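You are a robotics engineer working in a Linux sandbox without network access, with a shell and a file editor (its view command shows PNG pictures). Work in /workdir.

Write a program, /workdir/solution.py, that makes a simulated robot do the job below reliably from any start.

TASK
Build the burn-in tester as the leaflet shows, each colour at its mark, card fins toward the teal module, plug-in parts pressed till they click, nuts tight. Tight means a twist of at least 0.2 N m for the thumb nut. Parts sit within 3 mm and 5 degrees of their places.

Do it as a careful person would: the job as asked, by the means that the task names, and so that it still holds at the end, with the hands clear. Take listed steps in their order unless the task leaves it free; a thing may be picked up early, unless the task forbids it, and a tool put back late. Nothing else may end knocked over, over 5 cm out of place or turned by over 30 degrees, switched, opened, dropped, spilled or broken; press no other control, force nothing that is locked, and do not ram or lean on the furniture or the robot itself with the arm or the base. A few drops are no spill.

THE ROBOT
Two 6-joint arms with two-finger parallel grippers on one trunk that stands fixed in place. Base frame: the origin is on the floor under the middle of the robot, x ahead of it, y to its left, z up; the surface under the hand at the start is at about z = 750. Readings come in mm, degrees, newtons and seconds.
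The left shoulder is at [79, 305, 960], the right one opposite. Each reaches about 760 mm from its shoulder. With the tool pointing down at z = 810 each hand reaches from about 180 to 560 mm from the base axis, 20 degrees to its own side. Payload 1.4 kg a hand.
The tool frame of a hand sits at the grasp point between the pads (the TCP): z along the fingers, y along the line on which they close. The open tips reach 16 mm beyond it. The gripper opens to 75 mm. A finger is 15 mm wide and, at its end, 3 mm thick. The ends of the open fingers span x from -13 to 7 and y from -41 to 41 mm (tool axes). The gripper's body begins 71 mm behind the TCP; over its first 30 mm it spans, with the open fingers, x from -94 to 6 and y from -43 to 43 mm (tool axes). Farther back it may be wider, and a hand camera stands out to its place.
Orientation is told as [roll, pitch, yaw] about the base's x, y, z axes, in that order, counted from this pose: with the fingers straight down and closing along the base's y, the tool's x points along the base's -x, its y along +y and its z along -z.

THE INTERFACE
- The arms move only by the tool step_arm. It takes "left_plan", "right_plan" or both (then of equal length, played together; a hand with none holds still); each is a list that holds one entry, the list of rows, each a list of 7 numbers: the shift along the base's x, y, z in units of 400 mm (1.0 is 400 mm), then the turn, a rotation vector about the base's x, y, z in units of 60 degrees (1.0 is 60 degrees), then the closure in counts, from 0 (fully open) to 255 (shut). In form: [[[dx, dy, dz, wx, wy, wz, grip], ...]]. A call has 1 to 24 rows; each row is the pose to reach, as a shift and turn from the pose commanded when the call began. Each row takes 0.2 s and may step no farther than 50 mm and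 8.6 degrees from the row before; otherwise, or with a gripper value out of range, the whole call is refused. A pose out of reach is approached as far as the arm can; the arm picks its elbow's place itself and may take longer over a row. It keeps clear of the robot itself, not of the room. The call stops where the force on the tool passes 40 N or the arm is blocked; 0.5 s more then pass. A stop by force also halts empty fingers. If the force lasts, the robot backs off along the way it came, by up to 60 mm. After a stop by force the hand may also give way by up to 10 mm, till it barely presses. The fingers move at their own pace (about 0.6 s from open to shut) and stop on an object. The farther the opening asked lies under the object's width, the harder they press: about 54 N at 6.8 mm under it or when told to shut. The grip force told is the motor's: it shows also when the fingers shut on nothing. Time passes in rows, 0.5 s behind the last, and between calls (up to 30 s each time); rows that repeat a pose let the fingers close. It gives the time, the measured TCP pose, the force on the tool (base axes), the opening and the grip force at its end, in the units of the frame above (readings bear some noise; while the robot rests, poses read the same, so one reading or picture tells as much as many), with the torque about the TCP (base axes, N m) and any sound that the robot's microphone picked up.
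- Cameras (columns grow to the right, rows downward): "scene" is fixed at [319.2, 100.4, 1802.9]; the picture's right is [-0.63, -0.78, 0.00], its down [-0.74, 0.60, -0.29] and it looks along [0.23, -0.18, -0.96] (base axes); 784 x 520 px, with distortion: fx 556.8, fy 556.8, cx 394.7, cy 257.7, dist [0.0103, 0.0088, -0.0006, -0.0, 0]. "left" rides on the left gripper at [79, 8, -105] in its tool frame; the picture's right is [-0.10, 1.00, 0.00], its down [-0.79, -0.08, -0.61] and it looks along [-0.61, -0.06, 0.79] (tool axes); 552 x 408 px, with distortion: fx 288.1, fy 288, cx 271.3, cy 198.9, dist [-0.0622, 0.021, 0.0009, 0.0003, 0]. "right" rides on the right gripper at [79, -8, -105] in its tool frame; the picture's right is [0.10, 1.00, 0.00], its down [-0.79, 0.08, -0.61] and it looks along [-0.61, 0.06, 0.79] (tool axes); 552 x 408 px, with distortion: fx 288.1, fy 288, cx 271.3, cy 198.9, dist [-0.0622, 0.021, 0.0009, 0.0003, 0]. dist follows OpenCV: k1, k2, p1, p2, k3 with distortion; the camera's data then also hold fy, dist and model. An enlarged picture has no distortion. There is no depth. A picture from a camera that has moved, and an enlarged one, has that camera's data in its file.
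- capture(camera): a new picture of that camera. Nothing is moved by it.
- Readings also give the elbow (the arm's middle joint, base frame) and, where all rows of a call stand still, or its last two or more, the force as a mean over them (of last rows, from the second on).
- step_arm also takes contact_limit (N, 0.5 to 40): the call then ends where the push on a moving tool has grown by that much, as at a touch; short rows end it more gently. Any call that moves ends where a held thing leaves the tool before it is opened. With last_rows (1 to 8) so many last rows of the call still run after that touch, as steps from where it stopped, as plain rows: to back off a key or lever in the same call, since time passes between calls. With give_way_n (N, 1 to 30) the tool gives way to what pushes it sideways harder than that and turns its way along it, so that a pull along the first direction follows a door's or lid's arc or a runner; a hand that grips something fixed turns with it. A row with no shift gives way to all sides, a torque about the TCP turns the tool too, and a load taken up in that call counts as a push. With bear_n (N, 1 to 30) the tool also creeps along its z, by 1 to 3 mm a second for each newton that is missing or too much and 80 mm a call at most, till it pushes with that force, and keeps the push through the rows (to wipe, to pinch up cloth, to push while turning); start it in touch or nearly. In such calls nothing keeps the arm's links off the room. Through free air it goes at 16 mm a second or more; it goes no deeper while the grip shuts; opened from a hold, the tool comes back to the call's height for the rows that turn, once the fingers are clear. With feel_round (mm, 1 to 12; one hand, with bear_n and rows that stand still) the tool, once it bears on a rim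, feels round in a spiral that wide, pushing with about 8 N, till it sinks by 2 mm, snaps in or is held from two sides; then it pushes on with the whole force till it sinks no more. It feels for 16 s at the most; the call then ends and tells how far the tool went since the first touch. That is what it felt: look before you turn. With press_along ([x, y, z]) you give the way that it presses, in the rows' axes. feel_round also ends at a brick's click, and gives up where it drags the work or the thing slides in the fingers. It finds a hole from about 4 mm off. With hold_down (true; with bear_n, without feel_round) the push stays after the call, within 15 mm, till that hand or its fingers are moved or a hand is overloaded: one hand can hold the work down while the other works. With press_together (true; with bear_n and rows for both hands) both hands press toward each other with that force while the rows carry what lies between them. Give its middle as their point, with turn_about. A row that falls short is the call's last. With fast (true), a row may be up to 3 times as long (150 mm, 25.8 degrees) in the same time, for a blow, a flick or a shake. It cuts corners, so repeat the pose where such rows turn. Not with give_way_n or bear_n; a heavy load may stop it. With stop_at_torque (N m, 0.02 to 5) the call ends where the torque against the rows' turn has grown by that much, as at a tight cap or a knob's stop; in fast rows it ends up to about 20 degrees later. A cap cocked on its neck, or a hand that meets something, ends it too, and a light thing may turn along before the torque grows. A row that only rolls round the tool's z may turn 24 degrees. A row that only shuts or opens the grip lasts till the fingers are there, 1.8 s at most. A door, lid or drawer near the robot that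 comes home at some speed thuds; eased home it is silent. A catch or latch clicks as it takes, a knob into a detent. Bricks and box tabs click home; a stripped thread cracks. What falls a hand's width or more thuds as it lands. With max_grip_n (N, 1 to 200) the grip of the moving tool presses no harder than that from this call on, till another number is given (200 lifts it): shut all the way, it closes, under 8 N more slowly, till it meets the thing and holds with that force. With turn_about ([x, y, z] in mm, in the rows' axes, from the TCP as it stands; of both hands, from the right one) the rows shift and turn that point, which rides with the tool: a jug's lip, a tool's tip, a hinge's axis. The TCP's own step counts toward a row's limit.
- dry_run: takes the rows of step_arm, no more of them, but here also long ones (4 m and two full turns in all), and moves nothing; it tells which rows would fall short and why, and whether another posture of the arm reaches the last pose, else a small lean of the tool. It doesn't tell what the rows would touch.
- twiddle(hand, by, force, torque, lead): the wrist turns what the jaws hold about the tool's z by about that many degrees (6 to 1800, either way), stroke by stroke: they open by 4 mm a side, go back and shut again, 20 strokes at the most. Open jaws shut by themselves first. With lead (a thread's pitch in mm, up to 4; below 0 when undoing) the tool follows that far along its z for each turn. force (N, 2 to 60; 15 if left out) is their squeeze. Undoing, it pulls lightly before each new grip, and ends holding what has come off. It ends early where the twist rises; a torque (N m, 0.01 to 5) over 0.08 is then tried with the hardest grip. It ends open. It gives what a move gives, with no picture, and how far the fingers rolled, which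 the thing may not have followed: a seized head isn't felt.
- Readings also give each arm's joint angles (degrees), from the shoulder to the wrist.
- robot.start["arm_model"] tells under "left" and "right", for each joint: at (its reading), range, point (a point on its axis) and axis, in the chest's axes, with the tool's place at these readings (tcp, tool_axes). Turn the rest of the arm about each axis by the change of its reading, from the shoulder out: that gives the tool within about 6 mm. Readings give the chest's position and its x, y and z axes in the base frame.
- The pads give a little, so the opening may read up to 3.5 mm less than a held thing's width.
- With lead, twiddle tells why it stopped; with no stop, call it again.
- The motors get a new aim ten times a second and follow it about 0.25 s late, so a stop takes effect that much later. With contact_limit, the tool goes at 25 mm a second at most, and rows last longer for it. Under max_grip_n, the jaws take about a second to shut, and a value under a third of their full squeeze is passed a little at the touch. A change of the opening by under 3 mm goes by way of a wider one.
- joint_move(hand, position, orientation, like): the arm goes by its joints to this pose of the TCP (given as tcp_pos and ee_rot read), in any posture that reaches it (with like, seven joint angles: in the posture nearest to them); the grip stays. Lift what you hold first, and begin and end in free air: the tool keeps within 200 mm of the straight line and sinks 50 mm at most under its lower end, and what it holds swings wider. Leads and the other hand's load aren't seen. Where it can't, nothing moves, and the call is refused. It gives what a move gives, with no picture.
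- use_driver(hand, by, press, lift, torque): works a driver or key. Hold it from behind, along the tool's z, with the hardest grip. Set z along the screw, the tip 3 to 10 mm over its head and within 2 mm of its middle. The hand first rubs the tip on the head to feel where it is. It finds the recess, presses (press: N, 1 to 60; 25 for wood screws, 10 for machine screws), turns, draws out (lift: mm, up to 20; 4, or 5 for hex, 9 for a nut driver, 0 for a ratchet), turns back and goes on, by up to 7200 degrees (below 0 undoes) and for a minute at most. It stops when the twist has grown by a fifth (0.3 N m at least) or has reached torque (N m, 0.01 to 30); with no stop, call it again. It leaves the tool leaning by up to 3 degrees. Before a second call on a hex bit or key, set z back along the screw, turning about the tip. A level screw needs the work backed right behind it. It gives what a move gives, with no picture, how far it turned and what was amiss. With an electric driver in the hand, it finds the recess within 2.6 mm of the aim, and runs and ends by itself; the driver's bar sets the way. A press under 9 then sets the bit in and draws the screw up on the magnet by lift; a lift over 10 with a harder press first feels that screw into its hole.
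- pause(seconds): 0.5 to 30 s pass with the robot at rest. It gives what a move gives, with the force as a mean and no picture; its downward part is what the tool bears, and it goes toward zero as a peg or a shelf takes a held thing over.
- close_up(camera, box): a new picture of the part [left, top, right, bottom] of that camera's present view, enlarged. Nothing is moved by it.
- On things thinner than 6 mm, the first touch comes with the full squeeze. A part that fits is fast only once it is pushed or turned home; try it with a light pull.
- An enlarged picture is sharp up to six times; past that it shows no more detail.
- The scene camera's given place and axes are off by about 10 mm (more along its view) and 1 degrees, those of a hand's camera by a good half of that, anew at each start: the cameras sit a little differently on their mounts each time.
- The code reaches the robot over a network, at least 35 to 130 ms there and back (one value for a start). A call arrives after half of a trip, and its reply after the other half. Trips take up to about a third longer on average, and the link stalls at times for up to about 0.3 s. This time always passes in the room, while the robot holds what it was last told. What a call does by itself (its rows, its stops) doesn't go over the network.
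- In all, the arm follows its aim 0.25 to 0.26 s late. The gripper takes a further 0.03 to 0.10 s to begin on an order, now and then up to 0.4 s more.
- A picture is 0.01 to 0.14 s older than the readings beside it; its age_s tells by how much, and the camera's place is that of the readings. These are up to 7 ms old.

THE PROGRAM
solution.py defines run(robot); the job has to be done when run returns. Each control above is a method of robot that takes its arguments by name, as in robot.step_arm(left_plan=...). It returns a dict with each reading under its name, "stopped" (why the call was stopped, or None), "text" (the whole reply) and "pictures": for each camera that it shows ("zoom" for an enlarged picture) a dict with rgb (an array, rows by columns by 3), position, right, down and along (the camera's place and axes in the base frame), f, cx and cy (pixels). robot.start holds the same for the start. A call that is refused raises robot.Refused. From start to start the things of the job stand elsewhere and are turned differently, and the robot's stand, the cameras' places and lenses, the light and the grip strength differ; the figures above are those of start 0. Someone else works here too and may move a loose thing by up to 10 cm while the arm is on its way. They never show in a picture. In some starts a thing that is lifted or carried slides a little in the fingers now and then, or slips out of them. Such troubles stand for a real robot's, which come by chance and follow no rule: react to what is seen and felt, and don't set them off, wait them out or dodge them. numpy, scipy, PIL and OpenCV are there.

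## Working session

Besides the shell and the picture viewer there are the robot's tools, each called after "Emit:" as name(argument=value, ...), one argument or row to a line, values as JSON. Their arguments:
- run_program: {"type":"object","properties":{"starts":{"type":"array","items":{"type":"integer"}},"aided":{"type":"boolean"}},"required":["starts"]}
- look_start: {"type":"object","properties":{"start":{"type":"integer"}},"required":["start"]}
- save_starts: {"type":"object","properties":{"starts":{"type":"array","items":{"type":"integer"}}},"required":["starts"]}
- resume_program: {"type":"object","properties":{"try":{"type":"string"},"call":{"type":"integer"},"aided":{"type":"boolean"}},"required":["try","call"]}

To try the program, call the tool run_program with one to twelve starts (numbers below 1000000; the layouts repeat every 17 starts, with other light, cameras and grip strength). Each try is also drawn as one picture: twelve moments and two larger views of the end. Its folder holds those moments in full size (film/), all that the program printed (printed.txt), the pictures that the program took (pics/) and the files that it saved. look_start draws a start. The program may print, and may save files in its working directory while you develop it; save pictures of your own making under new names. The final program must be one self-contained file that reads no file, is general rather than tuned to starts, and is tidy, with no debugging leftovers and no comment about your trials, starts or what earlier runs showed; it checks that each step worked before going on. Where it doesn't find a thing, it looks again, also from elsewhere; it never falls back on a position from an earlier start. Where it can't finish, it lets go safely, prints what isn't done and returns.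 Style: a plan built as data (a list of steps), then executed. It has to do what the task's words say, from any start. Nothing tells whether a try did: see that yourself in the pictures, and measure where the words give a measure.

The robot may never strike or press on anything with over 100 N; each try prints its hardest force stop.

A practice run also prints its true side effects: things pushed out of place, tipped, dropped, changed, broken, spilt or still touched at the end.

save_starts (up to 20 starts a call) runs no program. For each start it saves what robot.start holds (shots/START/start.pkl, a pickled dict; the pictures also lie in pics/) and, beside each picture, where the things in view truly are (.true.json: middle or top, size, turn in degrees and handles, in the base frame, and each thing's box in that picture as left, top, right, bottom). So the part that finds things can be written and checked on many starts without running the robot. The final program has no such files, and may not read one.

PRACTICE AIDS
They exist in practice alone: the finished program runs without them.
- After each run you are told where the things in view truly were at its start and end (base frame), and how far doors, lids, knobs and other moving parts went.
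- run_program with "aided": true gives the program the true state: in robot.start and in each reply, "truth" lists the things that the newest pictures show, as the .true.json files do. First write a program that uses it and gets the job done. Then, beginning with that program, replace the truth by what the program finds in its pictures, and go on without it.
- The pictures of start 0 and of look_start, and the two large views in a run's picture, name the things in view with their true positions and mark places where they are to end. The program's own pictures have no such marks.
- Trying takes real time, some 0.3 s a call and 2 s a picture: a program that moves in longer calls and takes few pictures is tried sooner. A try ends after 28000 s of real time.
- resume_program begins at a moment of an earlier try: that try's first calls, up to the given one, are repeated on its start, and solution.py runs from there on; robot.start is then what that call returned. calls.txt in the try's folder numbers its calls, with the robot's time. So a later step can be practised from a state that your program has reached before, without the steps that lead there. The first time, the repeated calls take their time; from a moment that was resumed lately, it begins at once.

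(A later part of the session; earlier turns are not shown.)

Emit:
run_program(
  starts=[61,62,63,64,65,66,67,68,69,70,71,72],
)

```text
start 61: the program ran to its end; ended at 394 s after 258 calls; force stops 0; side effects: none; picture: runs/047_start61/film.png
truly, at the start (base frame, mm): retaining bar middle [651.0, -361.0, 766.0], turned -92.0 degrees; fan cartridge middle [705.0, 82.0, 784.0], turned -89.0 degrees; fan cartridge middle [706.0, -14.0, 784.0], turned -89.0 degrees; plug-in relay middle [538.0, -417.0, 767.0], turned -73.0 degrees; plug-in relay middle [579.0, -473.0, 767.0], turned -117.0 degrees; power module middle [573.0, -348.0, 763.0], turned -94.0 degrees; network module middle [582.0, -269.0, 763.0], turned -90.0 degrees; red computer card middle [503.0, 147.0, 786.0], turned -89.0 degrees; yellow computer card middle [505.0, 83.0, 786.0], turned -89.0 degrees; green computer card middle [502.0, 211.0, 786.0], turned -89.0 degrees; white computer card middle [504.0, 115.0, 786.0], turned -89.0 degrees; orange computer card middle [503.0, 179.0, 786.0], turned -89.0 degrees; purple blade fuse middle [451.0, -346.0, 764.0], turned -106.0 degrees; orange blade fuse middle [461.0, -312.0, 764.0], turned -106.0 degrees; orange blade fuse middle [441.0, -381.0, 764.0], turned -106.0 degrees; purple blade fuse middle [420.0, -450.0, 764.0], turned -106.0 degrees
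truly, at the end (base frame, mm): retaining bar middle [651.0, -361.0, 766.0], turned -92.0 degrees; fan cartridge middle [705.0, 82.0, 784.0], turned -89.0 degrees; fan cartridge middle [706.0, -14.0, 784.0], turned -89.0 degrees; plug-in relay middle [444.0, -207.0, 780.0], turned -93.0 degrees; plug-in relay middle [454.0, 5.0, 780.0], turned -93.0 degrees; power module middle [351.0, 10.0, 776.0], turned -93.0 degrees; network module middle [341.0, -202.0, 777.0], turned -93.0 degrees; red computer card middle [503.0, 147.0, 786.0], turned -89.0 degrees; yellow computer card middle [505.0, 83.0, 786.0], turned -89.0 degrees; green computer card middle [502.0, 211.0, 786.0], turned -89.0 degrees; white computer card middle [504.0, 115.0, 786.0], turned -89.0 degrees; orange computer card middle [503.0, 179.0, 786.0], turned -89.0 degrees; purple blade fuse middle [451.0, -346.0, 764.0], turned -106.0 degrees; orange blade fuse middle [461.0, -312.0, 764.0], turned -106.0 degrees; orange blade fuse middle [441.0, -381.0, 764.0], turned -106.0 degrees; purple blade fuse middle [420.0, -450.0, 764.0], turned -106.0 degrees
fit fan 2 of 2: no hand can bring a fan to its seat
fit fan 2 of 2: no hand can bring a fan to its seat
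fit fan 2 of 2: no hand can bring a fan to its seat
fit fan 2 of 2: no hand can bring a fan to its seat
fit fan 2 of 2: no hand can bring a fan to its seat
fit fan 2 of 2: no hand can bring a fan to its seat
fit fan 2 of 2: no hand can bring a fan to its seat
fit fan 2 of 2: no hand can bring a fan to its seat
NOT DONE 8 fit fan 2 of 2

start 62: the program ran to its end; ended at 1352 s after 799 calls; force stops 0; side effects: none; picture: runs/047_start62/film.png
truly, at the start (base frame, mm): retaining bar middle [655.0, -404.0, 766.0], turned -81.0 degrees; fan cartridge middle [691.0, 224.0, 784.0], turned -110.0 degrees; fan cartridge middle [658.0, 134.0, 784.0], turned -110.0 degrees; plug-in relay middle [580.0, -400.0, 767.0], turned -77.0 degrees; plug-in relay middle [522.0, -491.0, 767.0], turned -99.0 degrees; power module middle [645.0, -278.0, 763.0], turned -88.0 degrees; network module middle [568.0, -265.0, 763.0], turned -83.0 degrees; red computer card middle [494.0, 191.0, 786.0], turned -106.0 degrees; yellow computer card middle [477.0, 129.0, 786.0], turned -106.0 degrees; green computer card middle [512.0, 253.0, 786.0], turned -106.0 degrees; white computer card middle [486.0, 160.0, 786.0], turned -106.0 degrees; orange computer card middle [503.0, 222.0, 786.0], turned -106.0 degrees; purple blade fuse middle [435.0, -199.0, 764.0], turned -89.0 degrees; orange blade fuse middle [435.0, -163.0, 764.0], turned -89.0 degrees; orange blade fuse middle [435.0, -235.0, 764.0], turned -89.0 degrees; purple blade fuse middle [436.0, -307.0, 764.0], turned -89.0 degrees
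truly, at the end (base frame, mm): retaining bar middle [404.0, -24.0, 834.0], turned -91.0 degrees; fan cartridge middle [464.0, 12.0, 793.0], turned -91.0 degrees; fan cartridge middle [463.0, -61.0, 793.0], turned -91.0 degrees; plug-in relay middle [452.0, 82.0, 780.0], turned -91.0 degrees; plug-in relay middle [448.0, -130.0, 780.0], turned -92.0 degrees; power module middle [349.0, 84.0, 776.0], turned -91.0 degrees; network module middle [345.0, -128.0, 776.0], turned -91.0 degrees; red computer card middle [405.0, 28.0, 797.0], turned -91.0 degrees; yellow computer card middle [405.0, 2.0, 797.0], turned -91.0 degrees; green computer card middle [404.0, -24.0, 797.0], turned -91.0 degrees; white computer card middle [404.0, -50.0, 797.0], turned -91.0 degrees; orange computer card middle [403.0, -76.0, 797.0], turned -91.0 degrees; purple blade fuse middle [334.0, -48.0, 774.0], turned -91.0 degrees; orange blade fuse middle [335.0, 4.0, 774.0], turned -91.0 degrees; orange blade fuse middle [333.0, -74.0, 774.0], turned -91.0 degrees; purple blade fuse middle [335.0, 30.0, 774.0], turned -91.0 degrees
fit bar 1 of 1: the bar has moved
fit bar 1 of 1: the fingers missed the bar
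done

start 63: the program ran to its end; ended at 1333 s after 817 calls; force stops 0; side effects: none; picture: runs/047_start63/film.png
truly, at the start (base frame, mm): retaining bar middle [650.0, -400.0, 766.0], turned -96.0 degrees; fan cartridge middle [663.0, 245.0, 784.0], turned -101.0 degrees; fan cartridge middle [645.0, 151.0, 784.0], turned -101.0 degrees; plug-in relay middle [585.0, -418.0, 767.0], turned -110.0 degrees; plug-in relay middle [492.0, -456.0, 767.0], turned -105.0 degrees; power module middle [569.0, -352.0, 763.0], turned -87.0 degrees; network module middle [574.0, -280.0, 763.0], turned -94.0 degrees; red computer card middle [492.0, 169.0, 786.0], turned -86.0 degrees; yellow computer card middle [496.0, 105.0, 786.0], turned -86.0 degrees; green computer card middle [488.0, 233.0, 786.0], turned -86.0 degrees; white computer card middle [494.0, 137.0, 786.0], turned -86.0 degrees; orange computer card middle [490.0, 201.0, 786.0], turned -86.0 degrees; purple blade fuse middle [375.0, -318.0, 764.0], turned -64.0 degrees; orange blade fuse middle [359.0, -286.0, 764.0], turned -64.0 degrees; orange blade fuse middle [391.0, -351.0, 764.0], turned -64.0 degrees; purple blade fuse middle [423.0, -415.0, 764.0], turned -64.0 degrees
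truly, at the end (base frame, mm): retaining bar middle [410.0, -81.0, 834.0], turned -93.0 degrees; fan cartridge middle [466.0, -119.0, 793.0], turned -93.0 degrees; fan cartridge middle [470.0, -47.0, 793.0], turned -94.0 degrees; plug-in relay middle [461.0, 23.0, 780.0], turned -93.0 degrees; plug-in relay middle [449.0, -188.0, 780.0], turned -94.0 degrees; power module middle [359.0, 29.0, 776.0], turned -93.0 degrees; network module middle [346.0, -182.0, 776.0], turned -93.0 degrees; red computer card middle [412.0, -28.0, 797.0], turned -93.0 degrees; yellow computer card middle [411.0, -54.0, 797.0], turned -93.0 degrees; green computer card middle [409.0, -80.0, 797.0], turned -93.0 degrees; white computer card middle [408.0, -106.0, 797.0], turned -93.0 degrees; orange computer card middle [406.0, -132.0, 797.0], turned -93.0 degrees; purple blade fuse middle [338.0, -102.0, 774.0], turned -93.0 degrees; orange blade fuse middle [336.0, -128.0, 774.0], turned -93.0 degrees; orange blade fuse middle [339.0, -76.0, 774.0], turned -93.0 degrees; purple blade fuse middle [342.0, -24.0, 774.0], turned -92.0 degrees
tighten nut 1 of 2: the fingers missed the nut
tighten nut 1 of 2: the fingers missed the nut
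tighten nut 1 of 2: the fingers missed the nut
done

start 64: the program ran to its end; ended at 1099 s after 667 calls; force stops 0; side effects: none; picture: runs/047_start64/film.png
truly, at the start (base frame, mm): retaining bar middle [651.0, -389.0, 766.0], turned -92.0 degrees; fan cartridge middle [671.0, 203.0, 784.0], turned -122.0 degrees; fan cartridge middle [620.0, 122.0, 784.0], turned -122.0 degrees; plug-in relay middle [506.0, -331.0, 767.0], turned -100.0 degrees; plug-in relay middle [553.0, -455.0, 767.0], turned -107.0 degrees; power module middle [561.0, -333.0, 763.0], turned -88.0 degrees; network module middle [584.0, -271.0, 763.0], turned -100.0 degrees; red computer card middle [472.0, 171.0, 786.0], turned -110.0 degrees; yellow computer card middle [450.0, 110.0, 786.0], turned -110.0 degrees; green computer card middle [494.0, 231.0, 786.0], turned -110.0 degrees; white computer card middle [461.0, 141.0, 786.0], turned -110.0 degrees; orange computer card middle [483.0, 201.0, 786.0], turned -110.0 degrees; purple blade fuse middle [452.0, -314.0, 764.0], turned -85.0 degrees; orange blade fuse middle [449.0, -278.0, 764.0], turned -85.0 degrees; orange blade fuse middle [455.0, -350.0, 764.0], turned -85.0 degrees; purple blade fuse middle [460.0, -421.0, 764.0], turned -85.0 degrees
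truly, at the end (base frame, mm): retaining bar middle [411.0, -87.0, 834.0], turned -93.0 degrees; fan cartridge middle [472.0, -53.0, 793.0], turned -93.0 degrees; fan cartridge middle [468.0, -125.0, 793.0], turned -93.0 degrees; plug-in relay middle [452.0, -194.0, 780.0], turned -92.0 degrees; plug-in relay middle [462.0, 17.0, 781.0], turned -93.0 degrees; power module middle [359.0, 23.0, 776.0], turned -93.0 degrees; network module middle [349.0, -189.0, 776.0], turned -93.0 degrees; red computer card middle [414.0, -34.0, 797.0], turned -93.0 degrees; yellow computer card middle [412.0, -60.0, 797.0], turned -93.0 degrees; green computer card middle [411.0, -86.0, 797.0], turned -93.0 degrees; white computer card middle [410.0, -112.0, 797.0], turned -93.0 degrees; orange computer card middle [408.0, -138.0, 797.0], turned -92.0 degrees; purple blade fuse middle [340.0, -108.0, 774.0], turned -93.0 degrees; orange blade fuse middle [339.0, -134.0, 774.0], turned -93.0 degrees; orange blade fuse middle [341.0, -82.0, 774.0], turned -93.0 degrees; purple blade fuse middle [344.0, -30.0, 774.0], turned -93.0 degrees
done

start 65: the program ran to its end; ended at 1168 s after 694 calls; force stops 0; side effects: none; picture: runs/047_start65/film.png
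truly, at the start (base frame, mm): retaining bar middle [659.0, -374.0, 766.0], turned -83.0 degrees; fan cartridge middle [683.0, 207.0, 784.0], turned -99.0 degrees; fan cartridge middle [668.0, 112.0, 784.0], turned -99.0 degrees; plug-in relay middle [534.0, -411.0, 767.0], turned -123.0 degrees; plug-in relay middle [524.0, -511.0, 767.0], turned -76.0 degrees; power module middle [558.0, -339.0, 763.0], turned -80.0 degrees; network module middle [589.0, -283.0, 763.0], turned -93.0 degrees; red computer card middle [483.0, 186.0, 786.0], turned -127.0 degrees; yellow computer card middle [444.0, 135.0, 786.0], turned -127.0 degrees; green computer card middle [521.0, 237.0, 786.0], turned -127.0 degrees; white computer card middle [463.0, 161.0, 786.0], turned -127.0 degrees; orange computer card middle [502.0, 212.0, 786.0], turned -127.0 degrees; purple blade fuse middle [436.0, -320.0, 764.0], turned -110.0 degrees; orange blade fuse middle [448.0, -286.0, 764.0], turned -110.0 degrees; orange blade fuse middle [424.0, -354.0, 764.0], turned -110.0 degrees; purple blade fuse middle [399.0, -422.0, 764.0], turned -110.0 degrees
truly, at the end (base frame, mm): retaining bar middle [418.0, -73.0, 834.0], turned -95.0 degrees; fan cartridge middle [480.0, -42.0, 793.0], turned -95.0 degrees; fan cartridge middle [474.0, -114.0, 793.0], turned -94.0 degrees; plug-in relay middle [455.0, -183.0, 780.0], turned -95.0 degrees; plug-in relay middle [472.0, 29.0, 780.0], turned -96.0 degrees; power module middle [370.0, 37.0, 776.0], turned -95.0 degrees; network module middle [352.0, -174.0, 776.0], turned -95.0 degrees; red computer card middle [422.0, -22.0, 797.0], turned -94.0 degrees; yellow computer card middle [420.0, -48.0, 797.0], turned -95.0 degrees; green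 computer card middle [418.0, -73.0, 797.0], turned -94.0 degrees; white computer card middle [416.0, -99.0, 797.0], turned -95.0 degrees; orange computer card middle [414.0, -126.0, 797.0], turned -95.0 degrees; purple blade fuse middle [346.0, -94.0, 774.0], turned -95.0 degrees; orange blade fuse middle [344.0, -120.0, 774.0], turned -95.0 degrees; orange blade fuse middle [348.0, -68.0, 774.0], turned -95.0 degrees; purple blade fuse middle [352.0, -16.0, 774.0], turned -94.0 degrees
done

start 66: the program ran to its end; ended at 1297 s after 769 calls; force stops 0; side effects: none; picture: runs/047_start66/film.png
truly, at the start (base frame, mm): retaining bar middle [656.0, -364.0, 766.0], turned -79.0 degrees; fan cartridge middle [614.0, 248.0, 784.0], turned -78.0 degrees; fan cartridge middle [634.0, 154.0, 784.0], turned -78.0 degrees; plug-in relay middle [569.0, -401.0, 767.0], turned -79.0 degrees; plug-in relay middle [659.0, -487.0, 767.0], turned -80.0 degrees; power module middle [555.0, -351.0, 763.0], turned -84.0 degrees; network module middle [578.0, -291.0, 763.0], turned -89.0 degrees; red computer card middle [504.0, 173.0, 786.0], turned -74.0 degrees; yellow computer card middle [521.0, 111.0, 786.0], turned -74.0 degrees; green computer card middle [487.0, 234.0, 786.0], turned -74.0 degrees; white computer card middle [512.0, 142.0, 786.0], turned -74.0 degrees; orange computer card middle [495.0, 203.0, 786.0], turned -74.0 degrees; purple blade fuse middle [449.0, -350.0, 764.0], turned -119.0 degrees; orange blade fuse middle [466.0, -319.0, 764.0], turned -119.0 degrees; orange blade fuse middle [431.0, -382.0, 764.0], turned -119.0 degrees; purple blade fuse middle [396.0, -444.0, 764.0], turned -119.0 degrees
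truly, at the end (base frame, mm): retaining bar middle [415.0, -82.0, 834.0], turned -92.0 degrees; fan cartridge middle [472.0, -119.0, 793.0], turned -91.0 degrees; fan cartridge middle [475.0, -47.0, 793.0], turned -92.0 degrees; plug-in relay middle [457.0, -189.0, 780.0], turned -93.0 degrees; plug-in relay middle [464.0, 23.0, 780.0], turned -92.0 degrees; power module middle [361.0, 26.0, 776.0], turned -92.0 degrees; network module middle [354.0, -185.0, 776.0], turned -92.0 degrees; red computer card middle [416.0, -30.0, 797.0], turned -91.0 degrees; yellow computer card middle [415.0, -56.0, 797.0], turned -92.0 degrees; green computer card middle [414.0, -82.0, 797.0], turned -92.0 degrees; white computer card middle [414.0, -107.0, 797.0], turned -92.0 degrees; orange computer card middle [413.0, -133.0, 797.0], turned -92.0 degrees; purple blade fuse middle [344.0, -105.0, 774.0], turned -92.0 degrees; orange blade fuse middle [343.0, -131.0, 774.0], turned -92.0 degrees; orange blade fuse middle [345.0, -79.0, 774.0], turned -93.0 degrees; purple blade fuse middle [346.0, -27.0, 774.0], turned -92.0 degrees
tighten nut 1 of 2: the fingers missed the nut
done

start 67: the program ran to its end; ended at 1144 s after 715 calls; force stops 0; side effects: none; picture: runs/047_start67/film.png
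truly, at the start (base frame, mm): retaining bar middle [672.0, -398.0, 766.0], turned -91.0 degrees; fan cartridge middle [634.0, 212.0, 784.0], turned -73.0 degrees; fan cartridge middle [662.0, 120.0, 784.0], turned -73.0 degrees; plug-in relay middle [625.0, -386.0, 767.0], turned -97.0 degrees; plug-in relay middle [570.0, -466.0, 767.0], turned -100.0 degrees; power module middle [561.0, -354.0, 763.0], turned -99.0 degrees; network module middle [568.0, -265.0, 763.0], turned -90.0 degrees; red computer card middle [516.0, 184.0, 786.0], turned -86.0 degrees; yellow computer card middle [520.0, 120.0, 786.0], turned -86.0 degrees; green computer card middle [511.0, 248.0, 786.0], turned -86.0 degrees; white computer card middle [518.0, 152.0, 786.0], turned -86.0 degrees; orange computer card middle [514.0, 216.0, 786.0], turned -86.0 degrees; purple blade fuse middle [474.0, -318.0, 764.0], turned -97.0 degrees; orange blade fuse middle [479.0, -282.0, 764.0], turned -97.0 degrees; orange blade fuse middle [470.0, -353.0, 764.0], turned -97.0 degrees; purple blade fuse middle [461.0, -425.0, 764.0], turned -97.0 degrees
truly, at the end (base frame, mm): retaining bar middle [406.0, -80.0, 834.0], turned -95.0 degrees; fan cartridge middle [462.0, -121.0, 793.0], turned -95.0 degrees; fan cartridge middle [468.0, -49.0, 793.0], turned -95.0 degrees; plug-in relay middle [460.0, 21.0, 780.0], turned -95.0 degrees; plug-in relay middle [443.0, -190.0, 780.0], turned -95.0 degrees; power module middle [358.0, 30.0, 776.0], turned -95.0 degrees; network module middle [340.0, -182.0, 776.0], turned -96.0 degrees; red computer card middle [410.0, -29.0, 797.0], turned -94.0 degrees; yellow computer card middle [408.0, -55.0, 797.0], turned -94.0 degrees; green computer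 card middle [406.0, -81.0, 797.0], turned -95.0 degrees; white computer card middle [404.0, -107.0, 797.0], turned -94.0 degrees; orange computer card middle [402.0, -133.0, 797.0], turned -94.0 degrees; purple blade fuse middle [334.0, -101.0, 774.0], turned -95.0 degrees; orange blade fuse middle [332.0, -127.0, 774.0], turned -95.0 degrees; orange blade fuse middle [336.0, -75.0, 774.0], turned -95.0 degrees; purple blade fuse middle [340.0, -23.0, 774.0], turned -95.0 degrees
done

start 68: the program ran to its end; ended at 2887 s after 1378 calls; force stops 0; side effects: none; picture: runs/047_start68/film.png
truly, at the start (base frame, mm): retaining bar middle [696.0, -336.0, 766.0], turned -83.0 degrees; fan cartridge middle [590.0, 283.0, 784.0], turned -56.0 degrees; fan cartridge middle [643.0, 203.0, 784.0], turned -56.0 degrees; plug-in relay middle [554.0, -280.0, 767.0], turned -127.0 degrees; plug-in relay middle [562.0, -387.0, 767.0], turned -125.0 degrees; power module middle [614.0, -304.0, 763.0], turned -98.0 degrees; network module middle [619.0, -240.0, 763.0], turned -76.0 degrees; red computer card middle [474.0, 170.0, 786.0], turned -90.0 degrees; yellow computer card middle [473.0, 106.0, 786.0], turned -90.0 degrees; green computer card middle [474.0, 234.0, 786.0], turned -90.0 degrees; white computer card middle [473.0, 138.0, 786.0], turned -90.0 degrees; orange computer card middle [474.0, 202.0, 786.0], turned -90.0 degrees; purple blade fuse middle [479.0, -288.0, 764.0], turned -109.0 degrees; orange blade fuse middle [491.0, -254.0, 764.0], turned -109.0 degrees; orange blade fuse middle [467.0, -322.0, 764.0], turned -109.0 degrees; purple blade fuse middle [444.0, -391.0, 764.0], turned -109.0 degrees
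truly, at the end (base frame, mm): retaining bar middle [415.0, -70.0, 834.0], turned -91.0 degrees; fan cartridge middle [474.0, -108.0, 793.0], turned -90.0 degrees; fan cartridge middle [474.0, -36.0, 793.0], turned -91.0 degrees; plug-in relay middle [462.0, 34.0, 780.0], turned -90.0 degrees; plug-in relay middle [460.0, -178.0, 780.0], turned -91.0 degrees; power module middle [359.0, 36.0, 776.0], turned -90.0 degrees; red computer card middle [415.0, -19.0, 797.0], turned -90.0 degrees; yellow computer card middle [415.0, -45.0, 797.0], turned -90.0 degrees; green computer card middle [415.0, -72.0, 797.0], turned -90.0 degrees; white computer card middle [415.0, -97.0, 797.0], turned -90.0 degrees; orange computer card middle [414.0, -123.0, 797.0], turned -91.0 degrees; purple blade fuse middle [345.0, -97.0, 774.0], turned -90.0 degrees; orange blade fuse middle [344.0, -122.0, 774.0], turned -92.0 degrees; orange blade fuse middle [345.0, -70.0, 773.0], turned -91.0 degrees; purple blade fuse middle [346.0, -19.0, 773.0], turned -91.0 degrees; orange blade fuse middle [345.0, -45.0, 774.0], turned -90.0 degrees
fit nut 2 of 2: the nut has moved
fit nut 1 of 2: the nut is not where it was
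fit nut 1 of 2: the nut is nowhere to be seen
fit nut 1 of 2: the nut is nowhere to be seen
fit nut 1 of 2: the nut is nowhere to be seen
fit nut 1 of 2: the nut is nowhere to be seen
TIME CAP 23 fit nut 1 of 2

start 69: the program ran to its end; ended at 367 s after 195 calls; force stops 0; side effects: none; picture: runs/047_start69/film.png
truly, at the start (base frame, mm): retaining bar middle [644.0, -330.0, 766.0], turned -100.0 degrees; fan cartridge middle [572.0, 279.0, 784.0], turned -86.0 degrees; fan cartridge middle [579.0, 183.0, 784.0], turned -86.0 degrees; plug-in relay middle [467.0, -262.0, 767.0], turned -115.0 degrees; plug-in relay middle [597.0, -462.0, 767.0], turned -89.0 degrees; power module middle [573.0, -285.0, 763.0], turned -95.0 degrees; network module middle [567.0, -225.0, 763.0], turned -88.0 degrees; red computer card middle [435.0, 204.0, 786.0], turned -94.0 degrees; yellow computer card middle [430.0, 140.0, 786.0], turned -94.0 degrees; green computer card middle [439.0, 268.0, 786.0], turned -94.0 degrees; white computer card middle [432.0, 172.0, 786.0], turned -94.0 degrees; orange computer card middle [437.0, 236.0, 786.0], turned -94.0 degrees; purple blade fuse middle [395.0, -208.0, 764.0], turned -104.0 degrees; orange blade fuse middle [404.0, -173.0, 764.0], turned -104.0 degrees; orange blade fuse middle [386.0, -243.0, 764.0], turned -104.0 degrees; purple blade fuse middle [369.0, -313.0, 764.0], turned -104.0 degrees
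truly, at the end (base frame, mm): retaining bar middle [644.0, -330.0, 766.0], turned -100.0 degrees; fan cartridge middle [572.0, 279.0, 784.0], turned -86.0 degrees; fan cartridge middle [579.0, 183.0, 784.0], turned -86.0 degrees; plug-in relay middle [467.0, -262.0, 767.0], turned -115.0 degrees; plug-in relay middle [597.0, -462.0, 767.0], turned -89.0 degrees; power module middle [573.0, -285.0, 763.0], turned -95.0 degrees; network module middle [567.0, -225.0, 763.0], turned -88.0 degrees; red computer card middle [435.0, 204.0, 786.0], turned -94.0 degrees; yellow computer card middle [430.0, 140.0, 786.0], turned -94.0 degrees; green computer card middle [439.0, 268.0, 786.0], turned -94.0 degrees; white computer card middle [432.0, 172.0, 786.0], turned -94.0 degrees; orange computer card middle [437.0, 236.0, 786.0], turned -94.0 degrees; purple blade fuse middle [395.0, -208.0, 764.0], turned -104.0 degrees; orange blade fuse middle [404.0, -173.0, 764.0], turned -104.0 degrees; orange blade fuse middle [386.0, -243.0, 764.0], turned -104.0 degrees; purple blade fuse middle [369.0, -313.0, 764.0], turned -104.0 degrees
find the chassis and read its marks: the right hand camera does not make out the chassis
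find the chassis and read its marks: the right hand camera does not make out the chassis
find the chassis and read its marks: the right hand camera does not make out the chassis
find the chassis and read its marks: the right hand camera does not make out the chassis
find the chassis and read its marks: the right hand camera does not make out the chassis
find the chassis and read its marks: the right hand camera does not make out the chassis
find the chassis and read its marks: the right hand camera does not make out the chassis
find the chassis and read its marks: the right hand camera does not make out the chassis
NOT DONE 0 find the chassis and read its marks

start 70: the program ran to its end; ended at 2707 s after 1334 calls; force stops 0; side effects: br nut0 on the floor; picture: runs/047_start70/film.png
truly, at the start (base frame, mm): retaining bar middle [645.0, -339.0, 766.0], turned -100.0 degrees; fan cartridge middle [625.0, 235.0, 784.0], turned -57.0 degrees; fan cartridge middle [677.0, 154.0, 784.0], turned -57.0 degrees; plug-in relay middle [520.0, -374.0, 767.0], turned -67.0 degrees; plug-in relay middle [498.0, -297.0, 767.0], turned -82.0 degrees; power module middle [561.0, -308.0, 763.0], turned -87.0 degrees; network module middle [577.0, -222.0, 763.0], turned -90.0 degrees; red computer card middle [411.0, 201.0, 786.0], turned -95.0 degrees; yellow computer card middle [405.0, 138.0, 786.0], turned -95.0 degrees; green computer card middle [417.0, 265.0, 786.0], turned -95.0 degrees; white computer card middle [408.0, 169.0, 786.0], turned -95.0 degrees; orange computer card middle [414.0, 233.0, 786.0], turned -95.0 degrees; purple blade fuse middle [421.0, -207.0, 764.0], turned -89.0 degrees; orange blade fuse middle [421.0, -171.0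, 764.0], turned -89.0 degrees; orange blade fuse middle [422.0, -243.0, 764.0], turned -89.0 degrees; purple blade fuse middle [422.0, -315.0, 764.0], turned -89.0 degrees
truly, at the end (base frame, mm): retaining bar middle [402.0, -26.0, 834.0], turned -91.0 degrees; fan cartridge middle [461.0, -62.0, 793.0], turned -92.0 degrees; fan cartridge middle [462.0, 9.0, 793.0], turned -91.0 degrees; plug-in relay middle [446.0, -132.0, 780.0], turned -92.0 degrees; plug-in relay middle [451.0, 80.0, 780.0], turned -92.0 degrees; power module middle [348.0, 82.0, 776.0], turned -91.0 degrees; network module middle [343.0, -130.0, 776.0], turned -92.0 degrees; red computer card middle [404.0, 26.0, 797.0], turned -91.0 degrees; yellow computer card middle [403.0, 0.0, 797.0], turned -91.0 degrees; green computer card middle [403.0, -26.0, 797.0], turned -91.0 degrees; white computer card middle [402.0, -52.0, 797.0], turned -91.0 degrees; orange computer card middle [401.0, -77.0, 797.0], turned -91.0 degrees; purple blade fuse middle [332.0, -50.0, 773.0], turned -92.0 degrees; orange blade fuse middle [333.0, 2.0, 774.0], turned -92.0 degrees; orange blade fuse middle [332.0, -76.0, 774.0], turned -91.0 degrees; purple blade fuse middle [334.0, 28.0, 773.0], turned -91.0 degrees
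fit nut 1 of 2: the nut slipped out of the fingers
fit nut 1 of 2: the nut is nowhere to be seen
fit nut 1 of 2: the nut is nowhere to be seen
fit nut 1 of 2: the nut is nowhere to be seen
fit nut 1 of 2: the nut is nowhere to be seen
TIME CAP 23 fit nut 1 of 2

start 71: the program ran to its end; ended at 1286 s after 794 calls; force stops 0; side effects: none; picture: runs/047_start71/film.png
truly, at the start (base frame, mm): retaining bar middle [653.0, -340.0, 766.0], turned -87.0 degrees; fan cartridge middle [693.0, 201.0, 784.0], turned -95.0 degrees; fan cartridge middle [684.0, 106.0, 784.0], turned -95.0 degrees; plug-in relay middle [545.0, -410.0, 767.0], turned -63.0 degrees; plug-in relay middle [695.0, -491.0, 767.0], turned -97.0 degrees; power module middle [582.0, -343.0, 763.0], turned -82.0 degrees; network module middle [575.0, -286.0, 763.0], turned -102.0 degrees; red computer card middle [539.0, 189.0, 786.0], turned -97.0 degrees; yellow computer card middle [531.0, 126.0, 786.0], turned -97.0 degrees; green computer card middle [546.0, 253.0, 786.0], turned -97.0 degrees; white computer card middle [535.0, 157.0, 786.0], turned -97.0 degrees; orange computer card middle [543.0, 221.0, 786.0], turned -97.0 degrees; purple blade fuse middle [455.0, -319.0, 764.0], turned -91.0 degrees; orange blade fuse middle [456.0, -283.0, 764.0], turned -91.0 degrees; orange blade fuse middle [455.0, -355.0, 764.0], turned -91.0 degrees; purple blade fuse middle [454.0, -427.0, 764.0], turned -91.0 degrees
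truly, at the end (base frame, mm): retaining bar middle [416.0, -70.0, 834.0], turned -93.0 degrees; fan cartridge middle [473.0, -108.0, 793.0], turned -93.0 degrees; fan cartridge middle [477.0, -36.0, 793.0], turned -93.0 degrees; plug-in relay middle [456.0, -177.0, 780.0], turned -93.0 degrees; plug-in relay middle [468.0, 34.0, 780.0], turned -93.0 degrees; power module middle [365.0, 40.0, 776.0], turned -93.0 degrees; network module middle [353.0, -172.0, 776.0], turned -93.0 degrees; red computer card middle [419.0, -17.0, 797.0], turned -93.0 degrees; yellow computer card middle [418.0, -44.0, 797.0], turned -93.0 degrees; green computer card middle [416.0, -69.0, 797.0], turned -93.0 degrees; white computer card middle [415.0, -95.0, 797.0], turned -93.0 degrees; orange computer card middle [413.0, -122.0, 797.0], turned -93.0 degrees; purple blade fuse middle [345.0, -91.0, 774.0], turned -93.0 degrees; orange blade fuse middle [343.0, -117.0, 774.0], turned -93.0 degrees; orange blade fuse middle [346.0, -65.0, 774.0], turned -94.0 degrees; purple blade fuse middle [349.0, -13.0, 773.0], turned -93.0 degrees
fit nut 1 of 2: the nut has moved
fit nut 1 of 2: the nut has moved
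done

start 72: the program ran to its end; ended at 1264 s after 736 calls; force stops 0; side effects: none; picture: runs/047_start72/film.png
truly, at the start (base frame, mm): retaining bar middle [660.0, -299.0, 766.0], turned -94.0 degrees; fan cartridge middle [625.0, 302.0, 784.0], turned -90.0 degrees; fan cartridge middle [626.0, 206.0, 784.0], turned -90.0 degrees; plug-in relay middle [563.0, -361.0, 767.0], turned -119.0 degrees; plug-in relay middle [546.0, -426.0, 767.0], turned -118.0 degrees; power module middle [558.0, -288.0, 763.0], turned -83.0 degrees; network module middle [557.0, -223.0, 763.0], turned -86.0 degrees; red computer card middle [484.0, 206.0, 786.0], turned -82.0 degrees; yellow computer card middle [493.0, 142.0, 786.0], turned -82.0 degrees; green computer card middle [475.0, 269.0, 786.0], turned -82.0 degrees; white computer card middle [488.0, 174.0, 786.0], turned -82.0 degrees; orange computer card middle [479.0, 237.0, 786.0], turned -82.0 degrees; purple blade fuse middle [392.0, -205.0, 764.0], turned -102.0 degrees; orange blade fuse middle [399.0, -170.0, 764.0], turned -102.0 degrees; orange blade fuse middle [384.0, -240.0, 764.0], turned -102.0 degrees; purple blade fuse middle [369.0, -311.0, 764.0], turned -102.0 degrees
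truly, at the end (base frame, mm): retaining bar middle [424.0, -20.0, 834.0], turned -91.0 degrees; fan cartridge middle [482.0, -58.0, 793.0], turned -90.0 degrees; fan cartridge middle [483.0, 14.0, 793.0], turned -91.0 degrees; plug-in relay middle [468.0, -128.0, 780.0], turned -90.0 degrees; plug-in relay middle [470.0, 84.0, 781.0], turned -91.0 degrees; power module middle [368.0, 85.0, 776.0], turned -90.0 degrees; network module middle [365.0, -127.0, 776.0], turned -90.0 degrees; red computer card middle [424.0, 30.0, 797.0], turned -90.0 degrees; yellow computer card middle [424.0, 4.0, 797.0], turned -90.0 degrees; green computer card middle [423.0, -22.0, 797.0], turned -90.0 degrees; white computer card middle [423.0, -48.0, 797.0], turned -90.0 degrees; orange computer card middle [422.0, -74.0, 797.0], turned -90.0 degrees; purple blade fuse middle [353.0, -47.0, 774.0], turned -91.0 degrees; orange blade fuse middle [354.0, 5.0, 774.0], turned -91.0 degrees; orange blade fuse middle [353.0, -72.0, 774.0], turned -91.0 degrees; purple blade fuse middle [354.0, 31.0, 773.0], turned -91.0 degrees
fit nut 1 of 2: the nut is not where it was
done
```

```bash
cd /workdir; echo == 69; head -24 runs/047_start69/log.txt | cut -c1-170; echo == 68; sed -n '/STEP 23/,$p' runs/047_start68/log.txt | grep -v miss | head -40 | cut -c1-190; echo == 70;  sed -n '/STEP 23/,$p' runs/047_start70/log.txt | grep -v " miss" | head -16 | cut -c1-190
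```

```text
== 69
   0 #### STEP 0 find the chassis and read its marks
   0 CHECKPOINT 0 0
   1   miss left [0.7 -0.8 -0.7 0.0 -0.1 0.1] [0.0 0.0 0.0 0.0 0.0 0.0]
   2   miss right [0.1 1.9 -0.7 0.3 -0.1 -0.4] [0.0 0.0 0.0 0.0 0.0 0.0]
  11   locate chassis 0.64 0.88 0.90 1151 0.90 [569.9 -33.5 6.1 0.4 0.3 -0.3]
  13   miss right [-0.4 -3.8 1.5 -0.5 0.2 0.4] [0.1 1.1 -0.4 0.2 -0.0 -0.2]
  18 right fingers 0.84 [2.1 5.0 4.8 -0.5 0.4 0.7]
  24 right chassis 0.64 828 [23.6 -16.4 18.2 -0.8 -15.8 -7.6] 44.44
  31 right chassis 0.65 871 [24.3 -16.1 17.5 -0.6 -16.0 -7.5] 42.67
  36   miss right [-0.2 0.5 -0.6 0.2 -0.2 0.1] [-0.2 -1.1 0.5 -0.1 0.1 0.0]
  39 right chassis 0.80 760 [-8.8 -0.3 -17.6 3.0 11.0 5.6] 215.36
  42 right chassis 0.80 741 [-9.3 -0.2 -17.3 3.2 11.3 5.9] 123.22
  46   miss right [1.8 0.4 1.4 -0.0 -0.1 -0.3] [-0.3 -0.8 0.1 -0.0 0.0 0.1]
  50 right chassis 0.92 895 [-10.2 20.0 10.3 6.6 9.9 6.6] 194.06
  52 right chassis 0.93 920 [-10.9 19.2 11.2 6.6 10.2 6.7] 115.46
  52 TROUBLE find the chassis and read its marks the right hand camera does not make out the chassis
  56   miss right [-0.0 0.7 -0.8 -0.0 0.1 0.2] [0.8 -0.6 0.9 -0.0 -0.0 -0.1]
  59   miss right [-0.5 -0.1 0.2 0.1 -0.2 0.1] [0.7 -0.1 0.4 -0.1 0.0 0.0]
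  68   locate chassis 0.64 0.88 0.90 1155 0.90 [569.9 -33.5 6.2 0.4 0.3 -0.3]
  71   miss right [-2.2 -3.6 -0.8 -0.5 0.3 0.0] [0.5 -0.2 0.6 0.0 -0.1 0.1]
  76 right fingers 0.88 [2.2 4.9 4.4 -0.5 0.3 0.6]
  81 right chassis FAILED 0.30 338 [33.3 -7.2 1.4 1.1 -0.2 -2.9]
  83 right chassis 0.85 814 [-75.5 -0.0 1.0 4.7 10.0 0.2] 226.80
  87   miss right [1.3 2.2 -0.0 0.3 0.0 -0.1] [-0.9 -2.3 0.0 -0.3 0.1 0.1]
== 68
1690 #### STEP 23 fit nut 1 of 2
1690 CHECKPOINT 23 697
1693 == drag nut right -64
1698 inspect nut right 0.61 108 [5.7 -1.8 3.8 0.1 0.2 -4.3]
1699  over [-11.7 -0.4 6.6 0.2 -0.0 0.3]
1700  touch [-9.3 1.2 -2.7 -0.2 0.5 -0.2] [-15.1 -1.6 6.7]
1702  under [0.8 -0.1 -9.1 -0.2 -0.0 -0.0] [-2.0 0.6 2.7]
1703  pinched [9.2 1.1 22.6 0.1 -3.1 0.0] [-5.4 -0.3 5.8] 9.20
1704  drawn [65.4 4.0 -5.9 -0.6 0.1 0.1] [-0.2 0.3 -1.0] 0.00
1710   resync right [4.4 -1.0 6.6 -0.0 -1.2 0.2] [0.0 0.0 0.0 0.0 0.0 0.0]
1717 == stage nut right 52 0 [350.0 140.0 0.0 0.0 0.0 30.0]
1723 inspect nut right 0.41 69 [16.8 4.5 8.0 -1.0 0.3 0.8]
1725 inspect nut right 0.35 57 [53.1 -0.1 0.1 0.2 -0.1 -0.4]
1725 TROUBLE fit nut 1 of 2 the nut is not where it was
1736   locate chassis 0.60 0.55 0.76 512 0.76 [394.6 -70.0 -1.1 0.0 0.0 -0.4]
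1741   locate card rack 1.02 0.94 0.28 828 0.21 [464.5 171.4 -2.3 0.6 -0.0 0.2]
1746   locate card rack 0.94 0.93 0.91 556 0.65 [461.9 173.9 -1.4 0.3 -0.2 0.2]
1750   locate fan tray 0.99 0.98 0.99 640 0.99 [604.3 244.1 -1.3 -0.3 -1.7 32.7]
1753   locate fuse strip 1.01 0.98 1.00 303 1.00 [458.5 -320.7 0.6 0.0 -0.0 -18.0]
1756   locate bar rest 1.01 0.98 0.99 186 0.99 [689.4 -333.8 1.4 0.0 -0.1 7.1]
1767  spots nut 0.90 [825.2 -257.5 762.0] 0.26 [751.2 -291.9 767.6] 0.18 [724.4 -404.8 767.6] 0.07 [628.9 390.9 767.6]
1788   anyhow nut 0.24 0.54 0.10 0.15 [-7.8 -3.3 -8.6 2.2 0.4 -1.4] [763.3 -249.8 63.1 52.3 -27.2 -27.9]
1791   anyhow nut 0.22 0.56 0.14 0.17 [0.0 -1.5 -5.9 6.7 4.0 -1.1] [773.1 -261.8 59.5 -20.9 -2.2 -2.8]
1793   anyhow nut 0.18 0.44 0.15 0.18 [-2.4 -0.5 0.1 0.5 0.3 5.1] [779.9 -259.9 50.4 -85.4 40.9 144.1]
1795   anyhow nut -0.02 0.56 0.11 0.06 [2.3 1.1 -2.6 -12.2 -0.9 0.0] [772.0 -251.0 60.1 33.9 36.2 -79.0]
1797   anyhow nut 0.26 0.56 0.24 0.09 [-8.8 -2.6 -14.6 0.2 2.8 5.3] [763.8 -268.1 64.4 -71.4 84.4 7.7]
1798   anyhow nut 0.53 0.56 0.34 0.25 [-2.6 6.9 13.2 -2.8 -1.7 5.1] [772.2 -260.3 76.3 -73.4 -57.6 -48.2]
1820   anyhow nut 0.32 0.57 0.12 0.17 [-4.6 3.0 -3.5 -6.7 -9.5 5.6] [753.3 -311.1 18.4 -85.4 -46.3 40.6]
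1820   anyhow nut 0.69 0.57 0.14 0.10 [7.8 -1.5 3.8 -3.2 4.9 -0.4] [763.2 -307.4 15.3 -12.4 -112.0 54.7]
1821   anyhow nut 0.57 0.57 0.25 0.25 [-6.9 -0.2 -6.3 -6.4 6.1 -0.1] [757.5 -303.4 21.1 173.9 15.1 -12.0]
1821   anyhow nut 0.87 0.57 0.22 0.28 [6.1 0.5 5.7 -9.3 4.1 0.3] [751.3 -307.2 14.5 -111.2 -133.2 3.7]
1822   anyhow nut 0.33 0.57 0.46 0.20 [4.0 2.2 2.2 14.3 9.2 -11.5] [732.7 -310.8 12.3 -36.8 35.1 -116.3]
1823   anyhow nut 0.68 0.57 0.22 0.20 [-1.4 -3.1 -4.3 0.2 8.9 0.6] [759.8 -308.9 12.5 -13.4 -105.1 5.4]
1844   anyhow nut 0.04 0.58 0.24 0.14 [-2.6 -2.2 -0.0 2.3 -18.3 -10.0] [709.4 -400.0 35.2 81.9 25.2 -151.7]
1845   anyhow nut 0.51 0.58 0.31 0.19 [-1.1 -0.4 -4.3 1.2 4.0 -0.4] [700.7 -412.4 40.9 -66.3 75.5 61.5]
1846   anyhow nut 0.08 0.58 0.14 0.11 [-3.9 4.8 -1.9 3.5 8.5 -8.0] [701.3 -410.3 34.3 -42.3 -7.9 -25.6]
1846   anyhow nut 0.07 0.58 0.16 0.15 [-5.2 2.1 -3.4 -3.3 -8.3 -12.7] [703.2 -408.5 45.0 -118.4 34.1 44.7]
1847   anyhow nut 0.24 0.58 0.19 0.16 [-4.4 12.0 -3.4 4.4 6.6 -5.2] [697.6 -393.7 49.9 88.7 -119.7 30.6]
1848   anyhow nut 0.28 0.58 0.24 0.12 [-3.3 -3.8 -3.1 3.1 2.9 7.3] [698.8 -407.8 43.1 -144.0 -16.9 -69.8]
1865  spots nut 0.84 [812.0 -259.2 762.0] -0.07 [448.9 -112.0 767.6] -0.04 [419.8 0.9 767.6] -0.00 [513.5 61.5 767.6]
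== 70
1679 #### STEP 23 fit nut 1 of 2
1679 CHECKPOINT 23 642
1686 == stage nut right 50 0 [290.0 140.0 0.0 0.0 0.0 45.0]
1692 inspect nut right 0.69 112 [1.7 -3.7 2.6 -0.1 -0.4 -1.3]
1695  at [0.2 1.3 1.6 0.1 -0.1 0.0] [-17.3 -4.0 2.1]
1696   resync right [-1.3 1.8 -3.2 -0.2 0.3 -0.0] [0.5 -3.1 -2.1 0.1 0.3 -0.1]
1698  gripped [1.5 -0.6 1.1 -0.1 -0.1 -0.5] 23.10
1699  lifted 23.10
1705   resync right [3.5 0.9 8.4 1.2 -0.4 0.1] [-0.1 -0.8 -0.5 -0.0 0.2 -0.1]
1708  set down [1.3 -1.6 3.1 0.3 -0.3 -0.2] [1.3 2.4 1.6] 23.10
1712 ==  nut left 24.50 0 6.00
1715   resync right [-2.4 -0.7 -4.4 0.3 0.8 0.2] [-1.9 -0.4 -1.4 -0.4 0.1 0.0]
1718 inspect nut left 0.78 103 [-1.9 0.2 -1.1 -0.1 -0.3 2.1]
1720  at [-0.1 0.7 0.6 0.0 0.2 0.0] [0.3 0.0 0.7]
1721  gripped [-1.1 0.7 -0.3 0.2 0.1 0.4] 23.10
1723  lifted 23.10
```

```bash
cd /workdir; cat dev/show.py; ls runs/047_start69/pics | head -30 | tr '\n' ' '; n=$(grep "CHECKPOINT 23" runs/047_start70/log.txt | awk '{print $4}'); awk -v n=$n '$1>n && $1<=n+16' runs/047_start70/trace.txt | cut -c1-330
```

```text
from h import *
run=sys.argv[1];pre=sys.argv[2] if len(sys.argv)>2 else '';sel=eval('np.s_['+sys.argv[3]+']') if len(sys.argv)>3 else np.s_[:]
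V=[v for v in views_of(run) if re.search(pre,v.tag)][sel];ims=[]
for v in V:
    im=draw(v,v.d.get('bodies',[]),flip=True);cv2.putText(im,v.tag,(3,14),0,.5,(0,255,255),1);ims.append(im)
mont(ims,cols=min(3,len(ims)) if len(ims)!=4 else 2,w=520 if len(ims)>4 or len(ims)==3 else 700)
000_left.json 000_left.png 000_right.json 000_right.png 000_scene.json 000_scene.png 003_scene.json 003_scene.png 004_zoom.json 004_zoom.png 008_zoom.json 008_zoom.png 010_zoom.json 010_zoom.png 011_right.json 011_right.png 014_right.json 014_right.png 017_right.json 017_right.png 024_scene.json 024_scene.png 025_zoom.json 025_zoom.png 029_zoom.json 029_zoom.png 031_zoom.json 031_zoom.png 032_right.json 032_right.png 643 step_arm {'right_plan': '20 rows to [278.4, -64.2, -118.7, 45.8, -25.3, -78.8, 124.1]'} -> t971.5 [682.5, -173.5, 799.7] [0.5, -50.8, 17.2] F[-6.4, -1.3, 2.8] T[-0.04, 0.09, 0.06] g38.4/0.1 
644 close_up {'camera': 'right', 'box': [178, 52, 362, 188]} -> 
645 step_arm {'right_plan': '3 rows to [21.7, -1.0, -11.9, -0.3, 0.0, -1.9, 124.1]'} -> t973.4 [702.5, -176.2, 786.6] [0.3, -50.8, 15.5] F[-12.9, -1.9, 3.0] T[0.05, -0.11, 0.02] g38.4/0.1 
646 step_arm {'right_plan': '2 rows to [7.3, 4.7, -7.2, 0.4, 0.1, 0.5, 124.1]'} -> t974.4 [711.3, -173.2, 778.5] [0.8, -50.6, 15.3] F[-14.6, -3.6, 2.6] T[0.0, -0.14, -0.02] g38.4/0.0 
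647 step_arm {'right_plan': '3 rows to [14.4, 3.8, -12.7, -0.3, -0.1, -0.2, 124.1]'} -> t975.5 [725.8, -168.3, 767.7] [0.8, -50.8, 15.3] F[-17.3, -4.0, 2.1] T[0.04, -0.11, 0.04] g38.4/0.0 
648 step_arm {'right_plan': '2 rows to [-2.5, -4.3, 1.6, -0.3, 0.0, -0.1, 124.1]'} -> t976.6 [722.4, -170.4, 768.7] [0.4, -50.8, 15.4] F[-14.0, -2.8, 0.9] T[0.0, -0.13, 0.03] g38.4/0.1 
649 step_arm {'right_plan': '1 rows to [2.9, 1.3, -2.6, 0.4, 0.1, 0.4, 124.1]'} -> t977.5 [726.9, -171.4, 769.3] [0.8, -51.0, 15.3] F[11.6, 2.4, -1.7] T[-0.11, 0.08, -0.01] g38.4/0.0 
650 step_arm {'right_plan': '2 rows to [-4.6, 3.2, -0.7, -0.4, 0.3, -0.2, 124.1]'} -> t978.5 [722.2, -168.6, 768.6] [0.6, -50.9, 15.7] F[9.5, 2.1, -1.5] T[-0.02, 0.09, -0.01] g38.4/0.0 
651 step_arm {'right_plan': '1 rows to [3.6, -2.6, -2.6, 0.1, 0.2, -0.5, 124.1]'} -> t979.2 [726.1, -170.0, 767.0] [0.6, -50.7, 15.3] F[-7.2, -2.0, 2.3] T[0.03, -0.04, 0.05] g38.4/0.0 
652 step_arm {'right_plan': '1 rows to [0.0, 0.0, 0.0, 0.0, 0.0, 0.0, 255.0]', 'max_grip_n': 200} -> t980.2 [727.1, -170.1, 767.2] [0.4, -50.7, 15.1] F[-8.2, -2.1, 2.2] T[0.01, -0.04, 0.01] g23.1/53.4 
653 step_arm {'right_plan': '4 rows to [3.3, -0.4, 36.6, -0.0, -0.7, -0.4, 255.0]'} -> t981.6 [724.2, -171.8, 782.9] [0.6, -49.0, 14.7] F[1.3, -0.3, -2.2] T[0.02, -0.05, 0.04] g23.1/52.7 
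654 step_arm {'right_plan': '24 rows to [-456.7, 309.9, -12.1, 0.2, 0.7, 47.0, 255.0]'} -> t987.1 [270.0, 139.1, 783.5] [0.8, -49.7, 61.5] F[-1.8, -4.1, 3.1] T[-0.13, 0.02, 0.04] g23.1/52.8 
655 step_arm {'right_plan': '1 rows to [5.8, 2.1, 14.1, 1.8, -0.7, 0.5, 255.0]'} -> t987.9 [273.8, 139.7, 790.9] [1.9, -50.8, 61.1] F[2.7, 6.4, -4.3] T[-0.01, 0.1, -0.02] g23.1/52.7 
656 step_arm {'right_plan': '8 rows to [-7.3, -10.8, -41.1, -3.4, 1.0, -0.4, 255.0]'} -> t990.1 [274.7, 138.8, 770.0] [1.0, -51.3, 61.2] F[1.3, 2.4, 1.6] T[-0.1, 0.07, 0.02] g23.1/52.9 
657 step_arm {'right_plan': '3 rows to [7.6, 10.1, 17.8, 3.3, -1.5, -0.2, 255.0]'} -> t991.2 [276.4, 138.2, 770.7] [1.0, -51.8, 61.1] F[-0.6, -1.6, 0.1] T[0.06, -0.03, 0.0] g23.1/53.8 
658 step_arm {'right_plan': '1 rows to [0.0, 0.0, 0.0, 0.0, 0.0, 0.0, 124.1]'} -> t992.3 [276.0, 138.5, 771.0] [0.9, -51.9, 61.1] F[1.3, 2.0, -1.5] T[-0.04, 0.02, 0.0] g39.1/0.0 
```

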